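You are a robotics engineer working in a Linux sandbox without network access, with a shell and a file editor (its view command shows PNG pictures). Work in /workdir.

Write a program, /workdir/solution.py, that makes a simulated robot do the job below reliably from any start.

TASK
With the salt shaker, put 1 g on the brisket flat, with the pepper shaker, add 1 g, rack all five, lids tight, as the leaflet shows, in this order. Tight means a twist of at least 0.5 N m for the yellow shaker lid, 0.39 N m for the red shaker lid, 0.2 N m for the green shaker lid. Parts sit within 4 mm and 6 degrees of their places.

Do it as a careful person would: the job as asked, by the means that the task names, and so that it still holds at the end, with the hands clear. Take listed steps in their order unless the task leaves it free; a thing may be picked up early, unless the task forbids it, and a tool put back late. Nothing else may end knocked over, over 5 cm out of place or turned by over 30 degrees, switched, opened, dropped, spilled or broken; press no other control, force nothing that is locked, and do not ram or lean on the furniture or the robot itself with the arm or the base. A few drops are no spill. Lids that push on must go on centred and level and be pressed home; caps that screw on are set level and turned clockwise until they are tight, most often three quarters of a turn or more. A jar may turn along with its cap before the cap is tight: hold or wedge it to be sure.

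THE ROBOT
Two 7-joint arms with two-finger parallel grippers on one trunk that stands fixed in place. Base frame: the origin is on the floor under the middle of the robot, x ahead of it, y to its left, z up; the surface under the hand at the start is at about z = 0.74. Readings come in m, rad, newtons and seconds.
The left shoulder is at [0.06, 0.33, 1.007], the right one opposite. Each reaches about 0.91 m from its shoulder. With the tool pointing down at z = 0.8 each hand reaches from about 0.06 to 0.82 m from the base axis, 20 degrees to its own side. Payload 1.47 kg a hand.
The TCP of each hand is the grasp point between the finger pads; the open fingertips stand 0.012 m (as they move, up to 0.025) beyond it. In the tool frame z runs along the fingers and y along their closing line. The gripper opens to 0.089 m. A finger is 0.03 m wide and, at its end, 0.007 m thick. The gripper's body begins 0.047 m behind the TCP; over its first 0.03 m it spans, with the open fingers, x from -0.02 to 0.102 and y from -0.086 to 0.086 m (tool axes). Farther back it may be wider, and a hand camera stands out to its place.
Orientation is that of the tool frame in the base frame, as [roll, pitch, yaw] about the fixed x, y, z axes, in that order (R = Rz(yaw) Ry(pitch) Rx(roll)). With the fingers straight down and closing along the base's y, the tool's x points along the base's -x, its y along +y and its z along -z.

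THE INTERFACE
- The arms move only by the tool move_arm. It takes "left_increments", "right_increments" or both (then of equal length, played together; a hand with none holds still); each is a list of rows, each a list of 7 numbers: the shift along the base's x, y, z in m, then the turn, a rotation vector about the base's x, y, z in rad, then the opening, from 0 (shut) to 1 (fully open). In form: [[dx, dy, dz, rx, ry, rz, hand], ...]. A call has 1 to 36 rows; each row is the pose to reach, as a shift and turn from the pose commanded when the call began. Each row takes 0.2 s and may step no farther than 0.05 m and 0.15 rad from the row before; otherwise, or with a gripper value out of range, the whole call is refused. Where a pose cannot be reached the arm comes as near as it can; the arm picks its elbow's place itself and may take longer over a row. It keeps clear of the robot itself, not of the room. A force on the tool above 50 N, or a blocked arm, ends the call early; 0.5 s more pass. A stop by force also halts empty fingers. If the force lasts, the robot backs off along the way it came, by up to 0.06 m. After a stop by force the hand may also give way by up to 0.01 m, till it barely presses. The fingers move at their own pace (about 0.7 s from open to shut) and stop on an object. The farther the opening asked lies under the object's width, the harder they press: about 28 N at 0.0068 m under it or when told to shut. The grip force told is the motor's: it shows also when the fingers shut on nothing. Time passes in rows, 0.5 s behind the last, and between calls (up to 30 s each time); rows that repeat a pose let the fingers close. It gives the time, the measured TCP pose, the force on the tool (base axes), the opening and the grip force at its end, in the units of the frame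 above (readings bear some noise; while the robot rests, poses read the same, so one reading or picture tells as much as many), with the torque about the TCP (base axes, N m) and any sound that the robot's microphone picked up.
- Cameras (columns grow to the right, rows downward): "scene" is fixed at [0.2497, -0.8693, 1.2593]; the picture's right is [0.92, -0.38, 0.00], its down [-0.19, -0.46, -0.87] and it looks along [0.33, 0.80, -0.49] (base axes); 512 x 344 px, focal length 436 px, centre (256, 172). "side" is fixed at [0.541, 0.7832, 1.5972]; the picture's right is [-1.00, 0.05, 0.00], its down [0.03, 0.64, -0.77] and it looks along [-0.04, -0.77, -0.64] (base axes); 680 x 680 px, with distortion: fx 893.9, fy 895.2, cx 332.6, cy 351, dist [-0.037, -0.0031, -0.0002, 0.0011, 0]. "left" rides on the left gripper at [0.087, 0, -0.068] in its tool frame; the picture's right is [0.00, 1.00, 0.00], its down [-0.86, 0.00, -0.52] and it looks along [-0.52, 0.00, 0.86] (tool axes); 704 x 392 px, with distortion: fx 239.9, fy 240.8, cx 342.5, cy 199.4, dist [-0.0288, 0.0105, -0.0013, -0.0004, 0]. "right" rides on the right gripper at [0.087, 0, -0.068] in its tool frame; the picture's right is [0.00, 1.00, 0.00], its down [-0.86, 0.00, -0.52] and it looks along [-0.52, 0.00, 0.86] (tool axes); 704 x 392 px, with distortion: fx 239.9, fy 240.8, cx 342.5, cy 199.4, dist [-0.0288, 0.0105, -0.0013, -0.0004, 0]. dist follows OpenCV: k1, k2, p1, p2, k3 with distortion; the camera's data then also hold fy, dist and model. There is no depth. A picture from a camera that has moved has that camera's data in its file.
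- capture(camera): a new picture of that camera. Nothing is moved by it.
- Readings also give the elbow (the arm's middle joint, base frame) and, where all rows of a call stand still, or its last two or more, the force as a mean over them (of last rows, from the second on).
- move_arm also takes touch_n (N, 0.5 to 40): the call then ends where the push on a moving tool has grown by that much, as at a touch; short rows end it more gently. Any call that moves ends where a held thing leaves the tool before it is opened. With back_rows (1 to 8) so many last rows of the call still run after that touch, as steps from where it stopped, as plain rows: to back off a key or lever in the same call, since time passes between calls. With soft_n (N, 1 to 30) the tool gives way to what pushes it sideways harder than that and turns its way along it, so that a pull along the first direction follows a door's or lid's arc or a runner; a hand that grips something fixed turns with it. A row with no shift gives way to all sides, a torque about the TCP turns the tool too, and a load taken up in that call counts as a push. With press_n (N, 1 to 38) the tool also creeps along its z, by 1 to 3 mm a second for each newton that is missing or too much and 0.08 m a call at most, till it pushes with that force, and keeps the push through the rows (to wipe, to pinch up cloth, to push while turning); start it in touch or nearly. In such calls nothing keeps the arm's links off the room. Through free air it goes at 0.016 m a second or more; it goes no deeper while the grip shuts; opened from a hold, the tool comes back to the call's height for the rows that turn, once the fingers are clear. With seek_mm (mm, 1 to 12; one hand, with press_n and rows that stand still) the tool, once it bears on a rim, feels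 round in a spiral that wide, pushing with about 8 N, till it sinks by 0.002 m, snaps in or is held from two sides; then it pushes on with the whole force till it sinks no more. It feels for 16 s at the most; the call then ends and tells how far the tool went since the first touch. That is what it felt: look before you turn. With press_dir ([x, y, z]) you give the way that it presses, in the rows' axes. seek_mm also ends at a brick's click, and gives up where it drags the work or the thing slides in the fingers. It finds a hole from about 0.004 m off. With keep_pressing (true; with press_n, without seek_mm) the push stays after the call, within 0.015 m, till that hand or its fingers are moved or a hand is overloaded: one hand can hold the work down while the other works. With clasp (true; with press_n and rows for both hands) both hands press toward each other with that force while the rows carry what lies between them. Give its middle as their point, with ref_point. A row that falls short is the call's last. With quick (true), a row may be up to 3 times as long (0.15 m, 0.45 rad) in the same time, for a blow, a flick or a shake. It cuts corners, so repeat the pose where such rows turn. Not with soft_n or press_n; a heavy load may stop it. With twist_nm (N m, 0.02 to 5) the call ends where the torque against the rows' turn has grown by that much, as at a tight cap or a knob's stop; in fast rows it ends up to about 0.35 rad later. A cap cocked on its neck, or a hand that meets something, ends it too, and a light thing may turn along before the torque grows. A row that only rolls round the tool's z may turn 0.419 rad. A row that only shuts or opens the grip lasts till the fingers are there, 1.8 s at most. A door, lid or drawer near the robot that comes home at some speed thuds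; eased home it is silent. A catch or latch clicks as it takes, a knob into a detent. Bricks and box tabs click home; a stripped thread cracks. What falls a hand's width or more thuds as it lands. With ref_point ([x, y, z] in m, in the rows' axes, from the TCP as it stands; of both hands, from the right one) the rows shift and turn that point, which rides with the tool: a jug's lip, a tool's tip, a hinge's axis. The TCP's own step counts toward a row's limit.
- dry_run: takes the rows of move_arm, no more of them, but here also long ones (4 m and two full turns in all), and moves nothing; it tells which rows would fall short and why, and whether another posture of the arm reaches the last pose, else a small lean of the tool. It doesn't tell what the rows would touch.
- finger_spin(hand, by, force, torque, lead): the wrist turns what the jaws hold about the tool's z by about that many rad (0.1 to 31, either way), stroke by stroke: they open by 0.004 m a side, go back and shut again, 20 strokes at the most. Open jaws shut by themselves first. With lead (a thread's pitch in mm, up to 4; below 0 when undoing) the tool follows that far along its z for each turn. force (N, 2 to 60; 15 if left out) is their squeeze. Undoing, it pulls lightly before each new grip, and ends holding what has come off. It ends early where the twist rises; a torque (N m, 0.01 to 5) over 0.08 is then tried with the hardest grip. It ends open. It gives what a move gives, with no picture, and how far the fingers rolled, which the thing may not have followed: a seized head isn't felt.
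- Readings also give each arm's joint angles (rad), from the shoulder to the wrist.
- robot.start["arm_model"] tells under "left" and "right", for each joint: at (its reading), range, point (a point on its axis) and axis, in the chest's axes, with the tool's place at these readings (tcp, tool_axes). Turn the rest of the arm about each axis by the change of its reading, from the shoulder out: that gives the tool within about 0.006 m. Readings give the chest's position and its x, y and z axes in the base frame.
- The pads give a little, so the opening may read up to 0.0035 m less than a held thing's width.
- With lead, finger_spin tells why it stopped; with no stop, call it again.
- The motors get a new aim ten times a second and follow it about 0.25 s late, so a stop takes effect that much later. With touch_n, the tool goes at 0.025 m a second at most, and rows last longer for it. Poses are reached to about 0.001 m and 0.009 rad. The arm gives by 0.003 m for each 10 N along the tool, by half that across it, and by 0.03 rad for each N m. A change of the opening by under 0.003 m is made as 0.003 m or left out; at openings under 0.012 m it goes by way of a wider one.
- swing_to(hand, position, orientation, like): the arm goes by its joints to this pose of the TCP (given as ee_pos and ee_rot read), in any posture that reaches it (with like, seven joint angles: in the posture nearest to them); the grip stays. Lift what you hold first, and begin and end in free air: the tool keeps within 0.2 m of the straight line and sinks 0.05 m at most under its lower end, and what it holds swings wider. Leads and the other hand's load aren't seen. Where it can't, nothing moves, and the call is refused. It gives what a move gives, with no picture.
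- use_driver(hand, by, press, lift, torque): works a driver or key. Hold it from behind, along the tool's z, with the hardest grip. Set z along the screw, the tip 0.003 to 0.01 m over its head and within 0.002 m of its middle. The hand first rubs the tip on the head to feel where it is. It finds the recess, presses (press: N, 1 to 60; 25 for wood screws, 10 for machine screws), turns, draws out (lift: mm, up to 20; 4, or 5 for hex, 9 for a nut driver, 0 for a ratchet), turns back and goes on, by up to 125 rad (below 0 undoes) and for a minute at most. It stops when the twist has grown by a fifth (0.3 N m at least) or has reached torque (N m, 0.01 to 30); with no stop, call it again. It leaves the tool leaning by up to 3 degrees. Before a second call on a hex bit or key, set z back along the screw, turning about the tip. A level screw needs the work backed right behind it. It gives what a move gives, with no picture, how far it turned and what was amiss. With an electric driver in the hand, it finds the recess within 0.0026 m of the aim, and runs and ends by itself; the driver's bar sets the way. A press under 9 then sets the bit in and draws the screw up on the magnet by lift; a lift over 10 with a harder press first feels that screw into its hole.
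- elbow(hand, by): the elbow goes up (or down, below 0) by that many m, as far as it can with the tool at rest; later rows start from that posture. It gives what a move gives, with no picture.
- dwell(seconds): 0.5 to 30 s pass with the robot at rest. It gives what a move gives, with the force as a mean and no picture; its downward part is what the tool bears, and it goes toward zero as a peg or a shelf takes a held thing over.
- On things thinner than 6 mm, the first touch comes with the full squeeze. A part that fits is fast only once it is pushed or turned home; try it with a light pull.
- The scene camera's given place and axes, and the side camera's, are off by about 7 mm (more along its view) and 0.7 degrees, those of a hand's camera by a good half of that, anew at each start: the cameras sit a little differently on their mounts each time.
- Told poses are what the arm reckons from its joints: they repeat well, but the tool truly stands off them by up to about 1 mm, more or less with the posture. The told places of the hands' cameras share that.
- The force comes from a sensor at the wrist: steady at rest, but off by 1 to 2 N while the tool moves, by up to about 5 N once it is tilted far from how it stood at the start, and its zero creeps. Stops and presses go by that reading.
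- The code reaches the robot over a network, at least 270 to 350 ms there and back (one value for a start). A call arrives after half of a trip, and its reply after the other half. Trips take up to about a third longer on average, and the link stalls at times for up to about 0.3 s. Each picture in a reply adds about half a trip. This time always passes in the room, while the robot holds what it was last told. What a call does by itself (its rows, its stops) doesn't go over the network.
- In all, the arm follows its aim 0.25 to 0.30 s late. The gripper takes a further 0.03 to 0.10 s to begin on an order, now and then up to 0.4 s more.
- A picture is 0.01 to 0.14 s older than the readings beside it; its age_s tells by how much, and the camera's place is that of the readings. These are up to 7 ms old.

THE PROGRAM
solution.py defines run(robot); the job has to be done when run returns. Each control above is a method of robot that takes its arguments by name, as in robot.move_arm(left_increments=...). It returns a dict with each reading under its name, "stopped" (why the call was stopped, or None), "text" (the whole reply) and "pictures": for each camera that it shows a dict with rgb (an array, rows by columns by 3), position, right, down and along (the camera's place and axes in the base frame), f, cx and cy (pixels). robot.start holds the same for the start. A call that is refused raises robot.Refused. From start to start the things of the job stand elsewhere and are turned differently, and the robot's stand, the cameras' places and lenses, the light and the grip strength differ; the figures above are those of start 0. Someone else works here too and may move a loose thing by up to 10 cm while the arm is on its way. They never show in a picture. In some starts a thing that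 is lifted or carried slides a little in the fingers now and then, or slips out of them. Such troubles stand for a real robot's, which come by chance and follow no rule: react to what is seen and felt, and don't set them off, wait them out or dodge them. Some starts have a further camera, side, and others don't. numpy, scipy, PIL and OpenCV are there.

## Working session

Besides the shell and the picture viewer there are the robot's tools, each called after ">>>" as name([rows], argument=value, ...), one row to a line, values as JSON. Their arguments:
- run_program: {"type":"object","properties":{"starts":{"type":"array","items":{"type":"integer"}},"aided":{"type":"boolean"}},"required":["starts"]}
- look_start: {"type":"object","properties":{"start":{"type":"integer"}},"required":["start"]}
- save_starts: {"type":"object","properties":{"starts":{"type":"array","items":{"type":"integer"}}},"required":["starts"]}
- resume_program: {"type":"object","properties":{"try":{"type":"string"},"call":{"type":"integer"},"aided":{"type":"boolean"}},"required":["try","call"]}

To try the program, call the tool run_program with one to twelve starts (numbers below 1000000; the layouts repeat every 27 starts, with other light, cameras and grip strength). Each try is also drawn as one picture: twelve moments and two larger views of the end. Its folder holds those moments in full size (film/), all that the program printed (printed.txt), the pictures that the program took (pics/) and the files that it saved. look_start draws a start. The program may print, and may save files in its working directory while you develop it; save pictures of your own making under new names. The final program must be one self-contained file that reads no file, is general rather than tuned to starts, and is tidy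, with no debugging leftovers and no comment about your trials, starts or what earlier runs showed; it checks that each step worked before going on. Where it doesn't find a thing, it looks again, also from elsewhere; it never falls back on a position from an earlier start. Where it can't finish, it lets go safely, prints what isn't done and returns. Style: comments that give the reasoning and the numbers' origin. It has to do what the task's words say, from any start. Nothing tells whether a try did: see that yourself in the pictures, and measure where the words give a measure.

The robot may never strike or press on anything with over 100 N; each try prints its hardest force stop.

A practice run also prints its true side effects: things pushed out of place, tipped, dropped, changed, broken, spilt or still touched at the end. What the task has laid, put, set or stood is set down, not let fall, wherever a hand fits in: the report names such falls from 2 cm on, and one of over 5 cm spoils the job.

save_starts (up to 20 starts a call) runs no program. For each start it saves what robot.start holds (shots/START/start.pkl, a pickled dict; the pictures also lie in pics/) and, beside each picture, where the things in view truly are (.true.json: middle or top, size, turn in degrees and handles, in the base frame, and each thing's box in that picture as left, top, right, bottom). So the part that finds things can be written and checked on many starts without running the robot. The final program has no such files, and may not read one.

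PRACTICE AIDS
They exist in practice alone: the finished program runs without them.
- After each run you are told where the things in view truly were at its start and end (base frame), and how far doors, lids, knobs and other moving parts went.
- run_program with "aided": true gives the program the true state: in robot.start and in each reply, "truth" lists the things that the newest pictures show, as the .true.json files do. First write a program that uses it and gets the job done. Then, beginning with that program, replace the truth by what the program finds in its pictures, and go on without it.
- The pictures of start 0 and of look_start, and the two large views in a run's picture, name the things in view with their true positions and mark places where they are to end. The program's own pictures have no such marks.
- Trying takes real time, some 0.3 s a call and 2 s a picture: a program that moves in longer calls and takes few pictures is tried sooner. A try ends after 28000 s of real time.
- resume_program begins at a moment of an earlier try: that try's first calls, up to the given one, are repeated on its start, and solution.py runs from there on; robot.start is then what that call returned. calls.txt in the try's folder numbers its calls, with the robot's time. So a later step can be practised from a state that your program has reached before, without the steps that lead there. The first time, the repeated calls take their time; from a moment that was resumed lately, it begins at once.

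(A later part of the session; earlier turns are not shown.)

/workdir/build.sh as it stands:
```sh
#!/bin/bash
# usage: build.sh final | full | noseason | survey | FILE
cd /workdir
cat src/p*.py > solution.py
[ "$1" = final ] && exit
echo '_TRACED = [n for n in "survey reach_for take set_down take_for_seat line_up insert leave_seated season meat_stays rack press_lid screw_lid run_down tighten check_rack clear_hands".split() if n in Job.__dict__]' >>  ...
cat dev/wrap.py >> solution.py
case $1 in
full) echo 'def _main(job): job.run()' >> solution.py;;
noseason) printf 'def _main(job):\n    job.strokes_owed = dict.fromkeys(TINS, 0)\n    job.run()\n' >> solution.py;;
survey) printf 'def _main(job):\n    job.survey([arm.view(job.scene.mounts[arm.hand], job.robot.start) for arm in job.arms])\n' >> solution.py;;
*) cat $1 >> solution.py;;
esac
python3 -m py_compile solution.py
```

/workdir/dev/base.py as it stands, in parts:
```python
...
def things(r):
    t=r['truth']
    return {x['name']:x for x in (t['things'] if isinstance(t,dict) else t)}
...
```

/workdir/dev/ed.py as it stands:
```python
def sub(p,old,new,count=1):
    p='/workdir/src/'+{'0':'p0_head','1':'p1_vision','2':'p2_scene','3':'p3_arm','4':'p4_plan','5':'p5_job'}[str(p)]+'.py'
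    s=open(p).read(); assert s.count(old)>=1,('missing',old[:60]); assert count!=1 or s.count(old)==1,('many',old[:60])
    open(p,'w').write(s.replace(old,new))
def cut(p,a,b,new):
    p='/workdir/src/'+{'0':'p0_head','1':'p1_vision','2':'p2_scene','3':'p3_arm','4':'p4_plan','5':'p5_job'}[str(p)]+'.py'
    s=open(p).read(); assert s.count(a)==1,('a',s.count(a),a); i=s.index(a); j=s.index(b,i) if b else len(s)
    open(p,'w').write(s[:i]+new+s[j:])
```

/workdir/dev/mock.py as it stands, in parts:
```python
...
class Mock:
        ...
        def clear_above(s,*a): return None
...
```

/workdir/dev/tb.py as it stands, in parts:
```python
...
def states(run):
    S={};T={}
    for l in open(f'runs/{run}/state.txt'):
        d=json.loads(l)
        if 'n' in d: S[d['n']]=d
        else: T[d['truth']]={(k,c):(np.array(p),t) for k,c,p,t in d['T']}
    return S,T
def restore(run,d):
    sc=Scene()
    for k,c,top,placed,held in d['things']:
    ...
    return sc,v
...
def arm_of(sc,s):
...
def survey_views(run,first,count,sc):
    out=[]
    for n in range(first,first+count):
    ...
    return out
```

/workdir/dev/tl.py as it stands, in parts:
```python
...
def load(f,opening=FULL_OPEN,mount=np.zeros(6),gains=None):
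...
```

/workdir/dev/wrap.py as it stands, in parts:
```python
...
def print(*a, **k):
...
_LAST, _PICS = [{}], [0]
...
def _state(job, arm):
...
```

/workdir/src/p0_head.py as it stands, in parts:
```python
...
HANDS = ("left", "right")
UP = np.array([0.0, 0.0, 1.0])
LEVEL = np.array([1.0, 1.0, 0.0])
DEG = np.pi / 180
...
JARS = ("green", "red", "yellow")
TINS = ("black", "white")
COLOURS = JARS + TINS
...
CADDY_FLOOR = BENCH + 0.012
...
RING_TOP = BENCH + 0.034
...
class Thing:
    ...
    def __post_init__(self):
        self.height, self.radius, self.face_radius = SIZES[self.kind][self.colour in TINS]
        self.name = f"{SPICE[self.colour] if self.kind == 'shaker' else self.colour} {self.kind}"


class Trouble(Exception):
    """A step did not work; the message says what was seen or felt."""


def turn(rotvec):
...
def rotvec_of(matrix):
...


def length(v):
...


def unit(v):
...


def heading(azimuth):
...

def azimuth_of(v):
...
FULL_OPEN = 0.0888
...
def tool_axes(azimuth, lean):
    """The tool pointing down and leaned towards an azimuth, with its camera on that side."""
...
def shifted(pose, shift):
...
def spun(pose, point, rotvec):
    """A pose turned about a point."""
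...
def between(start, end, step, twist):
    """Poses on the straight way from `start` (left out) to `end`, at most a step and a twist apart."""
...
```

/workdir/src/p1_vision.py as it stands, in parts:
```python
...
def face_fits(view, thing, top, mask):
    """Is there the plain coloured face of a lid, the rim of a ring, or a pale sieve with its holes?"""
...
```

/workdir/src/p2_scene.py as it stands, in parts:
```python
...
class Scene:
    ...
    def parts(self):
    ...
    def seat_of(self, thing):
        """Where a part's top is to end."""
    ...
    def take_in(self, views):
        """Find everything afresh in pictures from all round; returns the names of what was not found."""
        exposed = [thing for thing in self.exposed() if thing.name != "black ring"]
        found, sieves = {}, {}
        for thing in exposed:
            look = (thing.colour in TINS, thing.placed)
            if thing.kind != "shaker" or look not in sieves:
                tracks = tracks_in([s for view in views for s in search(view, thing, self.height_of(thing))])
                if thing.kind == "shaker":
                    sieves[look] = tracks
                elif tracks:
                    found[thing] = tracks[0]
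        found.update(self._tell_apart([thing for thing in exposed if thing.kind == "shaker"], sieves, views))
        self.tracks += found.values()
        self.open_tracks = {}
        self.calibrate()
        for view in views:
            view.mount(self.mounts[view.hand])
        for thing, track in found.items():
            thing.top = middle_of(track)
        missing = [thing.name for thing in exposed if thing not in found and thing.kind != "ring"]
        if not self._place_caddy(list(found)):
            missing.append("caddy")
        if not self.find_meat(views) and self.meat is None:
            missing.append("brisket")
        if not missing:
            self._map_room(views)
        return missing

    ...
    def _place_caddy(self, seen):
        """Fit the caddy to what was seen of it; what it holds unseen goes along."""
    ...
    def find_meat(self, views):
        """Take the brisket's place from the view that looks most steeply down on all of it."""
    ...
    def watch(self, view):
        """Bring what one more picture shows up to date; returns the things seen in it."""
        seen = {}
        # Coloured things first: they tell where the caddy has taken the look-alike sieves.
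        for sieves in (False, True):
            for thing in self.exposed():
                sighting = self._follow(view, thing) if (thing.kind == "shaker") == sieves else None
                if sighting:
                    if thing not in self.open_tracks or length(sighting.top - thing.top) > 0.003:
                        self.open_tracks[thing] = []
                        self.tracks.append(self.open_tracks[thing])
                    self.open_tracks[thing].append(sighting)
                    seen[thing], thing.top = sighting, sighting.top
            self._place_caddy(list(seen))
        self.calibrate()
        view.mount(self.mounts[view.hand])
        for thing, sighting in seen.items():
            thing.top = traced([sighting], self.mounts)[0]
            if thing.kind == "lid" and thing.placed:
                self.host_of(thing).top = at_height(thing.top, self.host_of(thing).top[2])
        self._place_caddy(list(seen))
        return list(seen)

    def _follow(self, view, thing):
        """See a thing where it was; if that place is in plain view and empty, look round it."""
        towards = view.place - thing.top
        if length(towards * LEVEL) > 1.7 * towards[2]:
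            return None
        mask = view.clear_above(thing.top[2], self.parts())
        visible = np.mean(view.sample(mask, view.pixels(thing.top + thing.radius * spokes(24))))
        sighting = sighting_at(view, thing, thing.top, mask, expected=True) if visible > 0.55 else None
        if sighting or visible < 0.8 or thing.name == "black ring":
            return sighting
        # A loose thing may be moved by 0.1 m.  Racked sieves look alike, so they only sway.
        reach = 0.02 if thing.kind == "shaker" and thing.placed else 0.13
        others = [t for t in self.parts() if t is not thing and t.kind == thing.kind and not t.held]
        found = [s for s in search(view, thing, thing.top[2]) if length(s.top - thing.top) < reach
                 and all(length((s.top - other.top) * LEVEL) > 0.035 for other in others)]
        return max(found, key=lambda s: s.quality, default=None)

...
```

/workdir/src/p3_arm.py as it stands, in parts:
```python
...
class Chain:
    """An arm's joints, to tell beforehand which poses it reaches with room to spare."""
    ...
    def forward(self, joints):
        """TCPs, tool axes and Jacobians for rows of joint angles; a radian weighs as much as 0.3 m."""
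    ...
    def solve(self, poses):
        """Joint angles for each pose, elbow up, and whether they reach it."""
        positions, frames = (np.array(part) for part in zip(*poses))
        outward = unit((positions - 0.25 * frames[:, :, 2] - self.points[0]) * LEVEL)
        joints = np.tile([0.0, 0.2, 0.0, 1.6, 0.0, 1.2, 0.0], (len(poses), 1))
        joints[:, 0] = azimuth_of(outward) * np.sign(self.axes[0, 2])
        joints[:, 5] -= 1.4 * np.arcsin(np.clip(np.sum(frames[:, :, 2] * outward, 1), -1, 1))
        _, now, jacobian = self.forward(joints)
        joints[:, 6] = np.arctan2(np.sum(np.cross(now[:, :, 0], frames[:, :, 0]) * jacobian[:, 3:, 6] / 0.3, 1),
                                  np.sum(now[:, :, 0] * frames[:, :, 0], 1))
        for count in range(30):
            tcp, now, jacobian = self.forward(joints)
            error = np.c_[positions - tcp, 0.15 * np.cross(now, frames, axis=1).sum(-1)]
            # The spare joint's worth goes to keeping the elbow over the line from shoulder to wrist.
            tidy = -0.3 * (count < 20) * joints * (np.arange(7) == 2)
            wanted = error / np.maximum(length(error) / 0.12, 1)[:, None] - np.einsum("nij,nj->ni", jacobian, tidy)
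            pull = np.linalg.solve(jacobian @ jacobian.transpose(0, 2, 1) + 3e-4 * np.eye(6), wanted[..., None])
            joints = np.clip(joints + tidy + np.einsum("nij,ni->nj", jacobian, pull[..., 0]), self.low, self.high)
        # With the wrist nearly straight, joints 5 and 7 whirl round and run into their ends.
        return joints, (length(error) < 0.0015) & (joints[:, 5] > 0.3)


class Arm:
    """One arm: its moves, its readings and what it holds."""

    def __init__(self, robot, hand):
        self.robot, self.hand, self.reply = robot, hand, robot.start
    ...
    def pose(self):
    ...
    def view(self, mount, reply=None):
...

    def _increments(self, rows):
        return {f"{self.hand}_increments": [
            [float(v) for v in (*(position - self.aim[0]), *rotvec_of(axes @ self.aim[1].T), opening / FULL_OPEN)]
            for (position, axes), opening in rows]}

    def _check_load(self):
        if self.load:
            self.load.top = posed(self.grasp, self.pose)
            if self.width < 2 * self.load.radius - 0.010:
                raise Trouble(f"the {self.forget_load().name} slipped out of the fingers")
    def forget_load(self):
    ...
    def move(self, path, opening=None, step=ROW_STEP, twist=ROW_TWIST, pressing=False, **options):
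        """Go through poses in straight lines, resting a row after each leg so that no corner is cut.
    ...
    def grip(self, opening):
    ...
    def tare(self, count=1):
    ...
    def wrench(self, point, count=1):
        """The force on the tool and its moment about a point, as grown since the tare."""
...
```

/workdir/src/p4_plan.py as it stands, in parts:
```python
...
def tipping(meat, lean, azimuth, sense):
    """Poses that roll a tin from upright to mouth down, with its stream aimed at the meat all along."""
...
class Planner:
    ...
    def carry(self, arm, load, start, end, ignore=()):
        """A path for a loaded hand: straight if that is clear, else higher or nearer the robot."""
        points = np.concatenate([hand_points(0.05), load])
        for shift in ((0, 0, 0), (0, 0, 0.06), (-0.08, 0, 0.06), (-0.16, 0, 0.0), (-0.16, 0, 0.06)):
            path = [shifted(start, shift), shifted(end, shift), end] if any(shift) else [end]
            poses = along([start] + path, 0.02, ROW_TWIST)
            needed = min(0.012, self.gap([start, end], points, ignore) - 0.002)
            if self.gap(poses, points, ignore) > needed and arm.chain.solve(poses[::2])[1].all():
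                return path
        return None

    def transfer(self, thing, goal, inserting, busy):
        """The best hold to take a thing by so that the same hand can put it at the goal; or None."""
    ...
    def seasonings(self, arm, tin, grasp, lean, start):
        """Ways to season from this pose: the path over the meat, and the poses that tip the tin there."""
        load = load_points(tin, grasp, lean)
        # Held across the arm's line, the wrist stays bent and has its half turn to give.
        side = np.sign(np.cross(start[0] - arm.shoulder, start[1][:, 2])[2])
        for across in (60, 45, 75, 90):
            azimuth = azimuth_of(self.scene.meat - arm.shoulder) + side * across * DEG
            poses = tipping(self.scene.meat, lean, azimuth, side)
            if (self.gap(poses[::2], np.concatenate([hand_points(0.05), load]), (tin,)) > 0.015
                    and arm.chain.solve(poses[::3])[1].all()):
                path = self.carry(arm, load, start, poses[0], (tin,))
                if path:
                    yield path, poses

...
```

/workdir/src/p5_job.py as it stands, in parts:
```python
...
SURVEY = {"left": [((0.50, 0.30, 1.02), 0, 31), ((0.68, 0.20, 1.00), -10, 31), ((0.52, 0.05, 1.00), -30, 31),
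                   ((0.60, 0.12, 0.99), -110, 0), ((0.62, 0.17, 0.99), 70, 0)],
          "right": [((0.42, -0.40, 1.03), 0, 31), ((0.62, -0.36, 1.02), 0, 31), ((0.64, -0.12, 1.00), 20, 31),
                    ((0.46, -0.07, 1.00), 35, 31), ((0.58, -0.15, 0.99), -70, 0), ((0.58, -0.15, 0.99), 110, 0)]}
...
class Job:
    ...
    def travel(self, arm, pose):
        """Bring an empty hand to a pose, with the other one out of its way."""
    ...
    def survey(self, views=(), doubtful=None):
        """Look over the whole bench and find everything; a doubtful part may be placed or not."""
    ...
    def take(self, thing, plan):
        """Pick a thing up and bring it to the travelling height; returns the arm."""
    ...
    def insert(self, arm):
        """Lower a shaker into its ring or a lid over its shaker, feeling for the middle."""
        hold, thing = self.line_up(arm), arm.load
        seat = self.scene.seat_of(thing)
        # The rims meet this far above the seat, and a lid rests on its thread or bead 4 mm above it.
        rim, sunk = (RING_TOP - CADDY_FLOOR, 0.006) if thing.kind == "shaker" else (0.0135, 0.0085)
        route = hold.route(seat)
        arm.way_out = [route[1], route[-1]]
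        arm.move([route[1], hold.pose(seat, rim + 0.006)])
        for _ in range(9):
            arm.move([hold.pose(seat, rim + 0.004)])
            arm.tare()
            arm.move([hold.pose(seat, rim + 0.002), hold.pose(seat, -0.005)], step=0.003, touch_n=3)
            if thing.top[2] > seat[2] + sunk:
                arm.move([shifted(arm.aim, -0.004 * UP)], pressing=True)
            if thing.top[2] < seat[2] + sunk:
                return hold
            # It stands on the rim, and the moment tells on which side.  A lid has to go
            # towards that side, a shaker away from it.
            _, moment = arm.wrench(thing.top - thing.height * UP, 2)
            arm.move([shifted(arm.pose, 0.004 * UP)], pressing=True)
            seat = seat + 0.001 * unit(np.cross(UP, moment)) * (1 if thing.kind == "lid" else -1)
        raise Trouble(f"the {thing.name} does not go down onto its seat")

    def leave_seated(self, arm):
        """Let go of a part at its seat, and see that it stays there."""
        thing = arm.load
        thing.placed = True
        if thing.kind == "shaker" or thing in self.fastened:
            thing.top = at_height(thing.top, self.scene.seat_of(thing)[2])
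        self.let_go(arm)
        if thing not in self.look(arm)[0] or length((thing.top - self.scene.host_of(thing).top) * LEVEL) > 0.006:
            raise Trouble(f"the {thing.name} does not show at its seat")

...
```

```bash
cd /workdir && grep -A22 -m1 "^> season" runs/023_start47/log.txt | sed 's/   */ /g' | cut -c1-330; cat dev/mock.py | cut -c1-220
```

```text
> season white t60
< side_hold Hold(right lean 65 az -35 ret 0.0 cost 0.48) cpu 0.4
> take salt shaker _ t60
> reach_for salt shaker _ t60
< side_hold Hold(right lean 65 az -35 ret 0.0 cost 0.48) cpu 0.4
 36 swin r n0 t80.4 p[446.6,-141.0,965.3] F[0.0,0.3,-0.3] M[-0.05,0.01,-0.06] w88.8 q[0.92,-0.11,0.01,2.46,-1.27,1.24,2.3]
 37 move r n2 t81.7 p[445.9,-141.7,964.3] F[-0.1,0.4,-0.7] M[-0.08,-0.04,-0.05] w88.8 
 38 capture right #12
 look gr.l[-1,-0,0] re.l[-1,-1,0] ye.l[-1,-0,0] gr.r[1,-1,0] re.r[1,-1,0] ye.r[1,-1,-0] bl.r[-0,-1,0] wh.r[1,-0,0] ye.s[0,-1,-0] bl.s[1,-1,0] wh.s[0,-1,0] cpu 0.1
 39 move r n4 t83.9 p[446.5,-141.5,851.9] F[0.2,0.0,-0.8] M[-0.07,-0.02,-0.03] w64.0 
 40 capture right #13
 look re.r[0,-1,0] ye.r[0,-0,-0] bl.r[-1,-0,0] wh.r[-0,-0,0] ye.s[-0,-1,-0] bl.s[0,-1,0] wh.s[-0,-1,0] cpu 0.1
 41 move r n15 t88.3 p[446.8,-141.5,793.3] F[-0.1,0.3,-0.3] M[-0.05,0.01,-0.04] w64.0 {'touch_n': 4} 
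< reach_for Hold(right lean 65 az -35 ret 0.0 cost 0.48) cpu 0.7
 42 move r n1 t90.0 p[446.8,-141.6,792.5] F[-0.4,0.3,-0.3] M[-0.05,0.0,-0.03] w50.4 
 43 move r n7 t92.3 p[445.7,-141.8,965.4] F[-0.4,0.2,-2.7] M[-0.08,-0.06,-0.01] w50.4 
 44 capture right #14
 look gr.l[-1,0,0] re.l[-1,-0,0] ye.l[-1,0,0] gr.r[1,-0,0] re.r[0,-0,0] ye.r[0,-0,-0] wh.r[0,-0,0] ye.s[-0,-1,-0] | load wh.s[-1,-0,0] dgrasp[0.0,0.7,0.1] cpu 0.1
< take right cpu 0.9
 46 move r n10 t96.0 p[602.7,-443.2,964.9] F[-0.6,0.6,-2.2] M[-0.09,0.01,-0.02] w50.4 
> meat_stays right t96
 47 move l n2 t97.3 p[359.7,550.2,1059.9] F[0.0,-0.2,0.1] M[0.02,-0.01,0.0] w88.8 
 48 swin l n0 t100.1 p[600.2,-123.4,999.9] F[0.0,0.1,0.3] M[0.03,-0.01,0.0] w88.8 q[0.48,0.52,0.05,1.48,0.98,0.89,-1.61]
exec(open('/workdir/dev/tl.py').read())
import warnings; warnings.simplefilter('ignore')
class Refused(Exception): pass
class Mock:
    Refused=Refused
    def __init__(s,k):
        s.start=pickle.load(open(f'shots/{k}/start.pkl','rb')); st=s.start
        s.chain={h:Chain(st['arm_model'][h],np.array(st['chest position'])) for h in HANDS}
        s.pose={h:(np.array(st[h+'_ee_pos']),Rotation.from_euler('xyz',st[h+'_ee_rot']).as_matrix()) for h in HANDS}
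        s.cmd=dict(s.pose); s.q={h:np.array(st[h+'_joint angles']) for h in HANDS}; s.w={h:FULL_OPEN for h in HANDS}
        s.t=0; s.calls=0; s.pics=0; s.job=None; s.notes=[]
    def reply(s,stopped=None,text=''):
        s.calls+=1; s.t+=0.9
        r={'stopped':stopped,'text':text,'time':s.t}
        for h in HANDS:
            r.update({h+'_ee_pos':s.pose[h][0],h+'_ee_rot':Rotation.from_matrix(s.pose[h][1]).as_euler('xyz'),h+'_ft_force':np.zeros(3),h+'_moment':np.zeros(3),h+'_gripper_width':s.w[h],h+'_joint angles':s.q[h]})
        return r
    def poses(s,h,rows): return [(s.cmd[h][0]+np.array(r[:3]),turn(r[3:6])@s.cmd[h][1]) for r in rows]
    def dry_run(s,**kw):
        h='left' if 'left_increments' in kw else 'right'; rows=kw[h+'_increments']
        if len(rows)>36: raise Refused('dry rows %d'%len(rows))
        ps=[s.cmd[h]]+s.poses(h,rows)
        tot=sum(length(rotvec_of(a[1]@b[1].T)) for a,b in zip(ps,ps[1:]))
        if tot>4*np.pi: raise Refused('dry turns')
        return {'text':'ok'}
    def move_arm(s,touch_n=None,quick=False,**kw):
        h='left' if 'left_increments' in kw else 'right'; rows=kw[h+'_increments']; assert 1<=len(rows)<=36
        ps=s.poses(h,rows); prev=s.cmd[h]; m=3 if quick else 1
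        for p,r in zip(ps,rows):
            assert 0<=r[6]<=1
            if length(p[0]-prev[0])>0.05*m+1e-9 or length(rotvec_of(p[1]@prev[1].T))>0.15*m: raise Refused(f'row {length(p[0]-prev[0])} {length(rotvec_of(p[1]@prev[1].T))}')
            s.t+=max(0.2,length(p[0]-prev[0])/0.025 if touch_n else 0); prev=p
        q,ok=s.chain[h].solve(ps)
        if not ok.all(): s.notes.append(f'unreached {sys._getframe(3).f_code.co_name}/{sys._getframe(2).f_code.co_name} {ps[np.argmin(ok)][0]}')
        s.q[h]=q[-1]; s.pose[h]=s.cmd[h]=ps[-1]; stopped=None; text=''
        arm=s.job.arms[HANDS.index(h)]; sc=s.job.scene
        w=rows[-1][6]*FULL_OPEN
        near=[t for t in sc.parts() if length((t.top-ps[-1][0])*LEVEL)<0.03 and abs(t.top[2]-ps[-1][0][2])<0.06]
        near=[arm.load] if arm.load else near
        s.w[h]=max([w]+[2*t.radius-0.001 for t in near])
        if touch_n and arm.load:
            t=arm.load; top=posed(arm.grasp,ps[-1]); seat=sc.seat_of(t)
            z=seat[2]+(0.004 if t.kind=='lid' else 0) if length((top-seat)*LEVEL)<0.004 else BENCH+t.height
            if top[2]<z: s.pose[h]=s.cmd[h]=shifted(ps[-1],(z-top[2])*UP); stopped='touch'
        if sys._getframe(3).f_code.co_name=='press_lid': text='heard: snap'
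        return s.reply(stopped,text)
    def swing_to(s,hand,position,orientation,like):
        p=(np.array(position),Rotation.from_euler('xyz',orientation).as_matrix()); q,ok=s.chain[hand].solve([p])
        if not ok[0]: s.notes.append(f'swing unreached {p[0]}')
        s.t+=1+np.abs(q[0]-s.q[hand]).max(); s.q[hand]=q[0]; s.pose[hand]=s.cmd[hand]=p
        return s.reply()
    def dwell(s,seconds): s.t+=seconds-0.5; return s.reply()
def analytic(sc,k):
    T=truth(k); TP=true_parts(k)
    for key,t in sc.things.items(): t.top=at_height(TP[key],sc.height_of(t))
    sc.caddy=TP['caddy']; sc.meat=at_height(TP['meat'],MEAT_TOP)
    crown=T.get('skewer crown'); dx,dy=(crown['centre'][0]-0.615,crown['centre'][1]-0.28) if crown else (0,T['skewer pan']['centre'][1]-0.48) if 'skewer pan' in T else (0,0.15)
    P=COARSE.at(BENCH); X,Y=P[...,0],P[...,1]; H=np.zeros(X.shape)
    L=(X>0.795+dx)&(X<1.0+dx)&((np.abs(Y+0.25-dy)<0.215)|(Y>0.255+dy)); H[L]=np.minimum(0.35,0.03+1.8*(X-0.795-dx))[L]
    for j in range(3): H[np.hypot(X-0.715-dx,Y-0.206-dy-0.062*j)<0.02]=0.16
    H[np.hypot(X-0.615-dx,Y-0.28-dy)<0.055]=0.04
    H[(Y<-0.72+dy)&(X>0.3)]=0.07
    pan=T.get('small sheet pan'); c=pan['centre'] if pan else sc.meat; a=np.radians(pan['yaw'] if pan else -90)
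    u=(P-np.array(c))@heading(a); v=(P-np.array(c))@heading(a+np.pi/2); H[(np.abs(u)<0.145)&(np.abs(v)<0.105)]=0.041
    solid=(LEVELS-BENCH<H[...,None])
    room=ndimage.distance_transform_edt(~solid,sampling=(COARSE.step,COARSE.step,LEVEL_STEP)); sc.room=np.float32(np.where(solid,-0.004,room+0.002))
def mock_run(k,verbose=False):
    m=Mock(k); job=m.job=Job(m); sc=job.scene; out=[]; way=[None,0]
    def view(self,mount,reply=None): m.pics+=1; m.t+=0.5; return None
    Arm.view=view
    def take_in(views):
        if sc.room is None: analytic(sc,k)
        return []
    sc.take_in=take_in; sc.watch=lambda v: sc.exposed(); job.see_load=lambda a,v: None
    class V:
        def clear_above(s,*a): return None
    def wrench(self,point,count=1):
        if way[0] is None: return 9*UP,np.zeros(3)
        way[1]+=0.05; return 10*UP-5*way[0],way[1]*UP
    Arm.wrench=wrench
    tighten=job.tighten
    def t2(hold,w,goal):
        way[:]=[w,0]; r=tighten(hold,w,goal); way[0]=None; return r
    job.tighten=t2
    globals()['meat_sighting']=lambda v,mask: None
    def view(self,mount,reply=None): m.pics+=1; m.t+=0.5; return V()
    Arm.view=view
    cpu={}
    for n in ('transfer','placing','side_hold','screwing'):
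        def wrapf(f,n):
            def g(*a):
                t0=time.time(); r=f(*a); cpu[n]=cpu.get(n,0)+time.time()-t0
                h=r[0] if isinstance(r,tuple) else r
                nm=(a[0].name if isinstance(a[0],Thing) else a[0].load.name)
                if r is None: out.append(f'NONE-{n}({nm})') if f'NONE-{n}({nm})' not in out else 0
                elif isinstance(h,Hold) and (verbose or h.cost>2.5): out.append(f"{n[:5]}:{nm[:3]}{nm.split()[1][0]}/{h.arm.hand[0]}{h.lean/DEG:.0f}/c{h.cost:.1f}"+(f'/sp{(r[1][0]-r[1][1])/DEG:.0f}' if n=='screwing' else
                return r
            return g
        setattr(job.planner,n,wrapf(getattr(job.planner,n),n))
    t0=time.time(); job.attempt=lambda a,p: a()
    import io,contextlib
    with contextlib.redirect_stdout(io.StringIO()) as f: job.run()
    if 'Stopped' in f.getvalue(): out.append('<<<'+f.getvalue().split('.')[0])
    print(k,f't{m.t:.0f} cpu{time.time()-t0:.0f}',' '.join(out),m.notes[:2],flush=True)
    return job
if __name__=='__main__':
    for k in map(int,sys.argv[1:]): mock_run(k,len(sys.argv)==2)
```

```bash
cd /workdir && grep -A22 -m1 "^> season black" runs/023_start47/log.txt | sed 's/   */ /g' | cut -c1-420 | grep -v "look\|capture"; python3 - <<'E'
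exec(open('/workdir/dev/tb.py').read())
st=pickle.load(open('shots/20/start.pkl','rb'))
print(st['arm_model']['right']['range'])
S,T=states('023_start47'); n=[k for k,s in S.items() if s['load']==['shaker','black']][0]; sc,v=restore('023_start47',S[n]); a=arm_of(sc,S[n])
ch=Chain(st['arm_model']['right'],np.array(st['chest position']))
side=np.sign(np.cross(a.pose[0]-ch.points[0],a.pose[1][:,2])[2]); print(a.pose[0],side,sc.meat)
for across in (60,90):
    poses=tipping(sc.meat,a.lean,azimuth_of(sc.meat-ch.points[0])+side*across*DEG,side)
    P=[a.pose]+between(a.pose,poses[0],0.08,0.4)+poses[::5]
    q,ok=ch.solve(P); print(np.c_[q,ok].round(2))
E
```

```text
> season black t144
< side_hold None cpu 0.3
< side_hold None cpu 0.3
< side_hold None cpu 0.3
< side_hold Hold(right lean 55 az -108 ret 0.0 cost 1.48) cpu 0.4
< side_hold None cpu 0.3
< side_hold None cpu 0.3
< side_hold None cpu 0.3
< side_hold Hold(right lean 55 az -111 ret 0.0 cost 1.16) cpu 0.3
< side_hold Hold(right lean 65 az -99 ret 0.0 cost 1.33) cpu 0.2
< side_hold Hold(right lean 65 az -84 ret 0.0 cost 1.30) cpu 0.2
< side_hold Hold(right lean 55 az -96 ret 0.0 cost 1.29) cpu 0.3
< side_hold None cpu 0.3
< side_hold None cpu 0.2
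< side_hold None cpu 0.3
< side_hold None cpu 0.3
< side_hold None cpu 0.3
< side_hold None cpu 0.2
< side_hold Hold(right lean 65 az -113 ret 0.0 cost 2.84) cpu 0.2
< side_hold None cpu 0.3
< side_hold None cpu 0.2
< side_hold None cpu 0.2
< side_hold Hold(right lean 65 az -20 ret 0.0 cost 0.48) cpu 0.2
[[-3.05433, 3.05433], [-2.02458, 2.05949], [-3.05433, 3.05433], [-0.05236, 3.15905], [-3.05433, 3.05433], [-1.65806, 3.10669], [-3.05433, 3.05433]]
[ 0.5397 -0.1926  0.965 ] -1.0 [ 0.6028 -0.4432  0.78  ]
[[ 0.28  0.1  -0.    1.93 -0.    1.12  0.    1.  ]
 [ 0.15  0.11  0.    1.92 -0.    1.12  0.26  1.  ]
 [ 0.02  0.14  0.    1.87  0.    1.13  0.51  1.  ]
 [-0.1   0.2   0.    1.8   0.    1.15  0.77  1.  ]
 [-0.21  0.29  0.    1.68  0.    1.18  1.04  1.  ]
 [-0.21  0.29  0.    1.68  0.    1.18  1.04  1.  ]
 [-0.14  0.23 -0.    1.87 -0.48  0.9   0.86  1.  ]
 [-0.09  0.27 -0.01  1.96 -1.11  0.86  0.85  1.  ]
 [-0.    0.4  -0.01  2.   -1.6   1.12  0.78  1.  ]
 [ 0.08  0.64 -0.02  1.97 -1.85  1.53  0.53  1.  ]
 [ 0.17  0.93 -0.11  1.83 -1.93  1.92  0.14  1.  ]
 [ 0.1   1.86 -0.88  0.78  1.63 -1.46  2.49  0.  ]]
[[ 0.28  0.1  -0.    1.93 -0.    1.12  0.    1.  ]
 [ 0.19  0.1   0.    1.92 -0.    1.12  0.26  1.  ]
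 [ 0.11  0.12  0.    1.91  0.    1.12  0.51  1.  ]
 [ 0.02  0.14  0.    1.88  0.    1.13  0.77  1.  ]
 [-0.06  0.18  0.    1.83  0.    1.14  1.03  1.  ]
 [-0.14  0.23  0.    1.77  0.    1.15  1.3   1.  ]
 [-0.21  0.28  0.    1.69  0.01  1.17  1.57  1.  ]
 [-0.21  0.28  0.    1.69  0.01  1.17  1.57  1.  ]
 [-0.11  0.32 -0.    1.71 -0.45  1.19  1.32  1.  ]
 [-0.02  0.42 -0.01  1.72 -0.86  1.32  1.06  1.  ]
 [ 0.06  0.59 -0.01  1.7  -1.17  1.55  0.75  1.  ]
 [ 0.11  0.84 -0.02  1.61 -1.4   1.84  0.36  1.  ]
 [ 0.13  1.1  -0.04  1.48 -1.61  2.16 -0.14  1.  ]
 [ 0.    1.86 -0.85  0.78  1.81 -1.46  1.95  0.  ]]
```

```bash
cd /workdir && grep -n "take pepper\|dry_run" runs/023_start47/log.txt | head -4 | cut -c1-520; awk '/take pepper/{c++} c==2' runs/023_start47/log.txt | head -14 | sed 's/   */ /g' | cut -c1-150 | grep -v "look\|capture"; python3 - <<'E'
exec(open('/workdir/dev/tb.py').read())
st=pickle.load(open('shots/20/start.pkl','rb'))
S,T=states('023_start47'); n=[k for k,s in S.items() if s['load']==['shaker','black'] and s['lean']>0.9][0]; sc,v=restore('023_start47',S[n]); a=arm_of(sc,S[n])
ch=Chain(st['arm_model']['right'],np.array(st['chest position']))
side=np.sign(np.cross(a.pose[0]-ch.points[0],a.pose[1][:,2])[2]); print(a.pose[0],side,sc.meat)
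for across in (60,):
    poses=tipping(sc.meat,a.lean,azimuth_of(sc.meat-ch.points[0])+side*across*DEG,side)
    P=[a.pose]+between(a.pose,poses[0],0.08,0.4)+poses[::5]
    q,ok=ch.solve(P); print(np.c_[q,ok].round(2))
E
```

```text
113:> take pepper shaker _ t144
139:> take pepper shaker _ t180
156:  91 dry_run right right hand would fall short: row 13 (row 13: joint 2, 7 at its end (1 is at the shoulder); short by 0.005 m and 0.995 rad; another posture of the arm reaches the last pose)
157:  92 dry_run right right hand would fall short: row 13 (row 13: joint 2, 7 at its end (1 is at the shoulder); short by 0.006 m and 1.222 rad; another posture of the arm reaches the last pose)
> take pepper shaker _ t180
> reach_for pepper shaker _ t180
< side_hold Hold(right lean 55 az -108 ret 0.0 cost 1.40) cpu 0.5
 82 swin r n0 t183.9 p[546.4,-220.1,965.2] F[-1.0,0.8,-0.1] M[-0.08,-0.02,0.06] w64.4 q[0.52,0.66,0.01,1.28,-0.63,1.94,2.42]
 83 move r n2 t185.2 p[546.4,-220.2,965.1] F[-1.1,0.8,-0.2] M[-0.09,-0.03,0.08] w88.8 
 85 move r n4 t187.4 p[547.4,-218.9,851.8] F[-0.8,0.4,0.0] M[-0.04,-0.01,0.02] w64.0 
 87 move r n13 t191.4 p[547.3,-218.7,793.6] F[-1.1,0.7,0.1] M[-0.04,-0.04,0.07] w64.0 {'touch_n': 4} 
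< reach_for Hold(right lean 55 az -108 ret 0.0 cost 1.40) cpu 0.9
 88 move r n1 t193.4 p[547.3,-218.6,793.8] F[-1.1,0.7,0.0] M[-0.05,-0.03,0.05] w49.2 
 89 move r n7 t195.6 p[547.0,-219.7,965.5] F[-0.9,0.7,-1.0] M[-0.04,-0.02,0.04] w49.2 
[ 0.547  -0.2197  0.9655] -1.0 [ 0.6028 -0.4432  0.78  ]
[[ 0.53  0.66 -0.    1.29 -0.63  1.93  2.41  1.  ]
 [ 0.43  0.45 -0.    1.63 -0.79  1.65  2.28  1.  ]
 [ 0.29  0.29 -0.01  1.88 -0.97  1.36  2.16  1.  ]
 [ 0.1   0.19 -0.01  2.05 -1.17  1.05  2.05  1.  ]
 [ 0.1   0.19 -0.01  2.05 -1.17  1.05  2.05  1.  ]
 [ 0.07  0.13 -0.    2.2  -1.33  1.05  1.67  1.  ]
 [ 0.03  0.12 -0.    2.29 -1.49  1.08  1.28  1.  ]
 [ 0.02  0.17 -0.    2.32 -1.62  1.14  0.88  1.  ]
 [ 0.04  0.28 -0.01  2.27 -1.7   1.24  0.45  1.  ]
 [ 0.08  0.4  -0.01  2.17 -1.72  1.35 -0.04  1.  ]
 [ 0.19  1.06 -0.04  1.53  1.46 -1.46  2.6   0.  ]]
```

```bash
cd /workdir && cat > dev/t_ik.py <<'E'
exec(open('/workdir/dev/tb.py').read())
st=pickle.load(open('shots/20/start.pkl','rb')); rng=np.random.default_rng(1)
for h in HANDS:
    ch=Chain(st['arm_model'][h],np.array(st['chest position']))
    q=rng.uniform([-1,-0.3,0,0.9,-2,0.4,-2.7],[1,1.2,0,2.6,2,2.3,2.7],(4000,7)); p,R,_=ch.forward(q)
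    k=(p[:,2]>0.76)&(p[:,2]<1.05)&(R[:,2,2]<0.2)&(p[:,0]>0.3)
    t0=time.time(); j,ok=ch.solve(list(zip(p[k],R[k])))
    print(h,k.sum(),ok.mean().round(3),[ok[(R[k,2,2]>a)&(R[k,2,2]<=b)].mean().round(3) for a,b in ((-1,-0.7),(-0.7,-0.3),(-0.3,0.2))],round(time.time()-t0,2))
E
python3 dev/t_ik.py; python3 - <<'E'
import sys; sys.path.insert(0,'/workdir/dev')
from ed import *
sub(3,'''        joints[:, 5] -= 1.4''','''        joints[:, 4] = 1.6 * np.cross(outward, frames[:, :, 2])[:, 2]
        joints[:, 5] -= 1.4''')
E
python3 dev/t_ik.py
```

```text
left 1054 0.915 [np.float64(0.985), np.float64(0.889), np.float64(0.847)] 0.2
right 1000 0.91 [np.float64(0.994), np.float64(0.896), np.float64(0.82)] 0.29
left 1054 0.622 [np.float64(0.918), np.float64(0.466), np.float64(0.409)] 0.31
right 1000 0.97 [np.float64(1.0), np.float64(0.961), np.float64(0.944)] 0.28
```

```bash
cd /workdir && python3 - <<'E'
import sys; sys.path.insert(0,'/workdir/dev')
from ed import *
sub(3,'''        joints[:, 4] = 1.6 * np.cross(outward, frames[:, :, 2])[:, 2]
''','''        forearm = np.sign(self.axes[4] @ (self.points[5] - self.points[3]))
        joints[:, 4] = -1.6 * forearm * np.cross(outward, frames[:, :, 2])[:, 2]
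''')
E
python3 dev/t_ik.py; python3 - <<'E'
exec(open('/workdir/dev/tb.py').read())
st=pickle.load(open('shots/20/start.pkl','rb'))
for h in HANDS:
    ch=Chain(st['arm_model'][h],np.array(st['chest position'])); print(np.sign(ch.axes[4] @ (ch.points[5] - ch.points[3])), ch.axes[0])
E
```

```text
left 1054 0.622 [np.float64(0.918), np.float64(0.466), np.float64(0.409)] 0.31
right 1000 0.565 [np.float64(0.874), np.float64(0.431), np.float64(0.352)] 0.3
-1.0 [ 0.  0. -1.]
1.0 [0. 0. 1.]
```

```bash
cd /workdir && sed -i 's/= -1.6 \* forearm/= 1.6 * forearm/' src/p3_arm.py && python3 dev/t_ik.py && python3 - <<'E'
import sys; sys.path.insert(0,'/workdir/dev')
from ed import *
sub(3,'''    def _increments(self, rows):
        return {f"{self.hand}_increments": [
            [float(v) for v in (*(position - self.aim[0]), *rotvec_of(axes @ self.aim[1].T), opening / FULL_OPEN)]
            for (position, axes), opening in rows]}
''','''    def _increments(self, rows):
        increments, last = [], np.zeros(3)
        for (position, axes), opening in rows:
            # Past half a turn the rotation vector has to grow on, not to jump to the other side.
            rotvec = rotvec_of(axes @ self.aim[1].T)
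            last = min(rotvec, rotvec - 2 * np.pi * unit(rotvec), key=lambda v: length(v - last))
            increments.append(np.r_[position - self.aim[0], last, opening / FULL_OPEN].tolist())
        return {f"{self.hand}_increments": increments}
''')
sub(3,'''        # With the wrist nearly straight, joints 5 and 7 whirl round and run into their ends.
        return joints, (length(error) < 0.0015) & (joints[:, 5] > 0.3)
''','''        # With the wrist nearly straight, joints 5 and 7 whirl round and run into their ends.
        return joints, (length(error) < 0.0015) & (joints[:, 5] > 0.3)

    def follows(self, poses):
        """Are all these neighbouring poses reached, with no joint having to go the long way round?"""
        joints, reached = self.solve(poses)
        return reached.all() and np.all(np.abs(np.diff(joints, axis=0)) < 1.5)
''')
sub(4,'arm.chain.solve(poses[::2])[1].all()','arm.chain.follows(poses[::2])')
sub(4,'arm.chain.solve(poses[::3])[1].all()','arm.chain.follows(poses[::3])')
# faint things
sub(0,'''self.colour} {self.kind}"
''','''self.colour} {self.kind}"

    @property
    def faint(self):
        """Black against the dark caddy shows too poor an outline to be searched for."""
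        return self.colour == "black" and (self.kind == "ring" or self.kind == "lid" and self.placed)
''')
sub(2,'if thing.name != "black ring"]','if not thing.faint]')
sub(2,'''        if not self.find_meat(views) and''','''        lid = self.things["lid", "black"]
        if lid.faint and sum(self._shows_lid(view, lid) for view in views) < 2:
            missing.append(lid.name)
        if not self.find_meat(views) and''')
sub(2,'''        self._place_caddy(list(seen))
        return list(seen)
''','''        self._place_caddy(list(seen))
        lid = self.things["lid", "black"]
        return list(seen) + [lid] * (lid.faint and not lid.held and self._shows_lid(view, lid))

    def _shows_lid(self, view, lid):
        """Does a plain face show in the lid's place, where else its shaker's sieve would?"""
        towards = view.place - lid.top
        return bool(length(towards * LEVEL) < towards[2]
                    and face_fits(view, lid, lid.top, view.clear_above(lid.top[2], self.parts())))
''')
sub(2,'''        if length(towards * LEVEL) > 1.7 * towards[2]:
''','''        if length(towards * LEVEL) > 1.7 * towards[2] or thing.faint and thing.kind == "lid":
''')
sub(2,'or thing.name == "black ring":','or thing.faint:')
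cut(5,'        # The rims meet this far above','    def leave_seated','''        # The rims meet this far above the seat, and a lid rests on its thread or bead 4 mm above it.
        rim, sunk = (RING_TOP - CADDY_FLOOR, 0.011) if thing.kind == "shaker" else (0.0135, 0.0085)
        route = hold.route(seat)
        arm.way_out = [route[1], route[-1]]
        arm.move([route[1], hold.pose(seat, rim + 0.008)])
        for _ in range(12):
            arm.move([hold.pose(seat, rim + 0.005)])
            arm.tare()
            arm.move([hold.pose(seat, rim + 0.002), hold.pose(seat, -0.008)], step=0.003, touch_n=3)
            while thing.top[2] > seat[2] + sunk:
                # A rim that is only grazed lets it by at a little more push.
                arm.move([shifted(arm.aim, -0.004 * UP)], pressing=True)
                force, moment = arm.wrench(thing.top - thing.height * UP, 2)
                if force[2] > 2:
                    break
                arm.move([shifted(arm.pose, (seat[2] - 0.008 - thing.top[2]) * UP)], step=0.003, touch_n=3)
            if thing.top[2] <= seat[2] + sunk:
                return hold
            # It stands on the rim, and the moment tells on which side.  A lid has to go
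            # towards that side, a shaker away from it.
            arm.move([shifted(arm.pose, 0.004 * UP)], pressing=True)
            seat = seat + 0.001 * unit(np.cross(UP, moment)) * (1 if thing.kind == "lid" else -1)
        raise Trouble(f"the {thing.name} does not go down onto its seat")

''')
E
cat > dev/t_rt.py <<'E'
exec(open('/workdir/dev/tb.py').read())
for s in (28,30,31,33,34,37,38,39,41,42):
    run=f'023_start{s}'; S,T=states(run); out=[]
    for n,d in S.items():
        sc,v=restore(run,d) if n>max(S)-16 else (None,None)
        if sc is None: continue
        t=sc.things['lid','black']; sh=sc.things['shaker','black']
        if t.placed and not t.held: out.append(int(t in sc.watch(v)))
        elif sh.placed:
            t.placed=True; t.held=False; t.top=sc.seat_of(t); out.append('F' if sc._shows_lid(v,t) else '.')
    n=max(S); sc,v=restore(run,S[n]); views=survey_views(run,n+1,11,sc)
    print(s,*out,sc.take_in(views),sum(sc._shows_lid(v,sc.things['lid','black']) for v in views),flush=True)
E
python3 dev/t_rt.py
```

```text
left 1054 0.984 [np.float64(0.992), np.float64(0.989), np.float64(0.964)] 0.39
right 1000 0.97 [np.float64(1.0), np.float64(0.961), np.float64(0.944)] 0.37
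28 . . . . . . . . . . . 1 [] 6
30 . . . . . . . 1 0 0 0 1 0 1 1 1 [] 6
31 . . . . . . . . . . . 1 [] 6
33 . . . . . . . . . . . 1 [] 7
34 . . . . . . . 1 0 0 0 1 1 1 1 1 [] 2
37 . . . . . . . . . . . 1 [] 6
38 . . . . . . . 1 0 0 0 1 1 1 1 1 [] 6
39 . . . . . . . . . . . 1 [] 6
41 . . . . . . . . . . . 1 [] 5
42 . . . . . . . . . . . 1 [] 6
```

```bash
cd /workdir && python3 - <<'E'
import sys; sys.path.insert(0,'/workdir/dev')
from ed import *
sub(2,'if lid.faint and sum(self._shows_lid(view, lid) for view in views) < 2:','if lid.faint and not any(self._shows_lid(view, lid) for view in views):')
E
cat > dev/m_drop.py <<'E'
def _main(job):
    job.survey([arm.view(job.scene.mounts[arm.hand], job.robot.start) for arm in job.arms])
    sc = job.scene
    rng = np.random.default_rng(int(abs(sc.caddy[0]) * 1e6))
    near = lambda cs, kind: sorted((sc.things[kind, c] for c in cs), key=lambda t: t.top[0] + 0.15 * rng.random())[0]
    for thing, tilt in ((near(COLOURS, "lid"), 0.0), (near(JARS, "shaker"), 0.6), (sc.things["shaker", TINS[rng.integers(2)]], 0.6)):
        try:
            arm = job.take(thing, lambda: job.planner.transfer(thing, thing.top, False, job.busy))
            way = heading(rng.uniform(0, 2 * np.pi))
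            up = arm.pose
            if tilt:
                arm.move([shifted(spun(up, up[0], tilt * way), -0.04 * UP * (up[0][0] < 0.62))])
            arm.forget_load()
            arm.grip(FULL_OPEN)
            arm.move([up])
        except Trouble as e:
            print("T", e)
    for arm in job.arms:
        for place, azimuth, lean in SURVEY[arm.hand]:
            job.travel(arm, (np.array(place), tool_axes(azimuth * DEG, lean * DEG)))
            arm.move([arm.aim], FULL_OPEN)
            _state(job, arm)
            arm.view(sc.mounts[arm.hand])
            print(_json.dumps({"raw": _PICS[0], "T": [t for t in _LAST[0].get("truth") or [] if "shaker" in t["name"]]}), file=_STATE, flush=True)
E
./build.sh dev/m_drop.py
```

```text
(no output)
```

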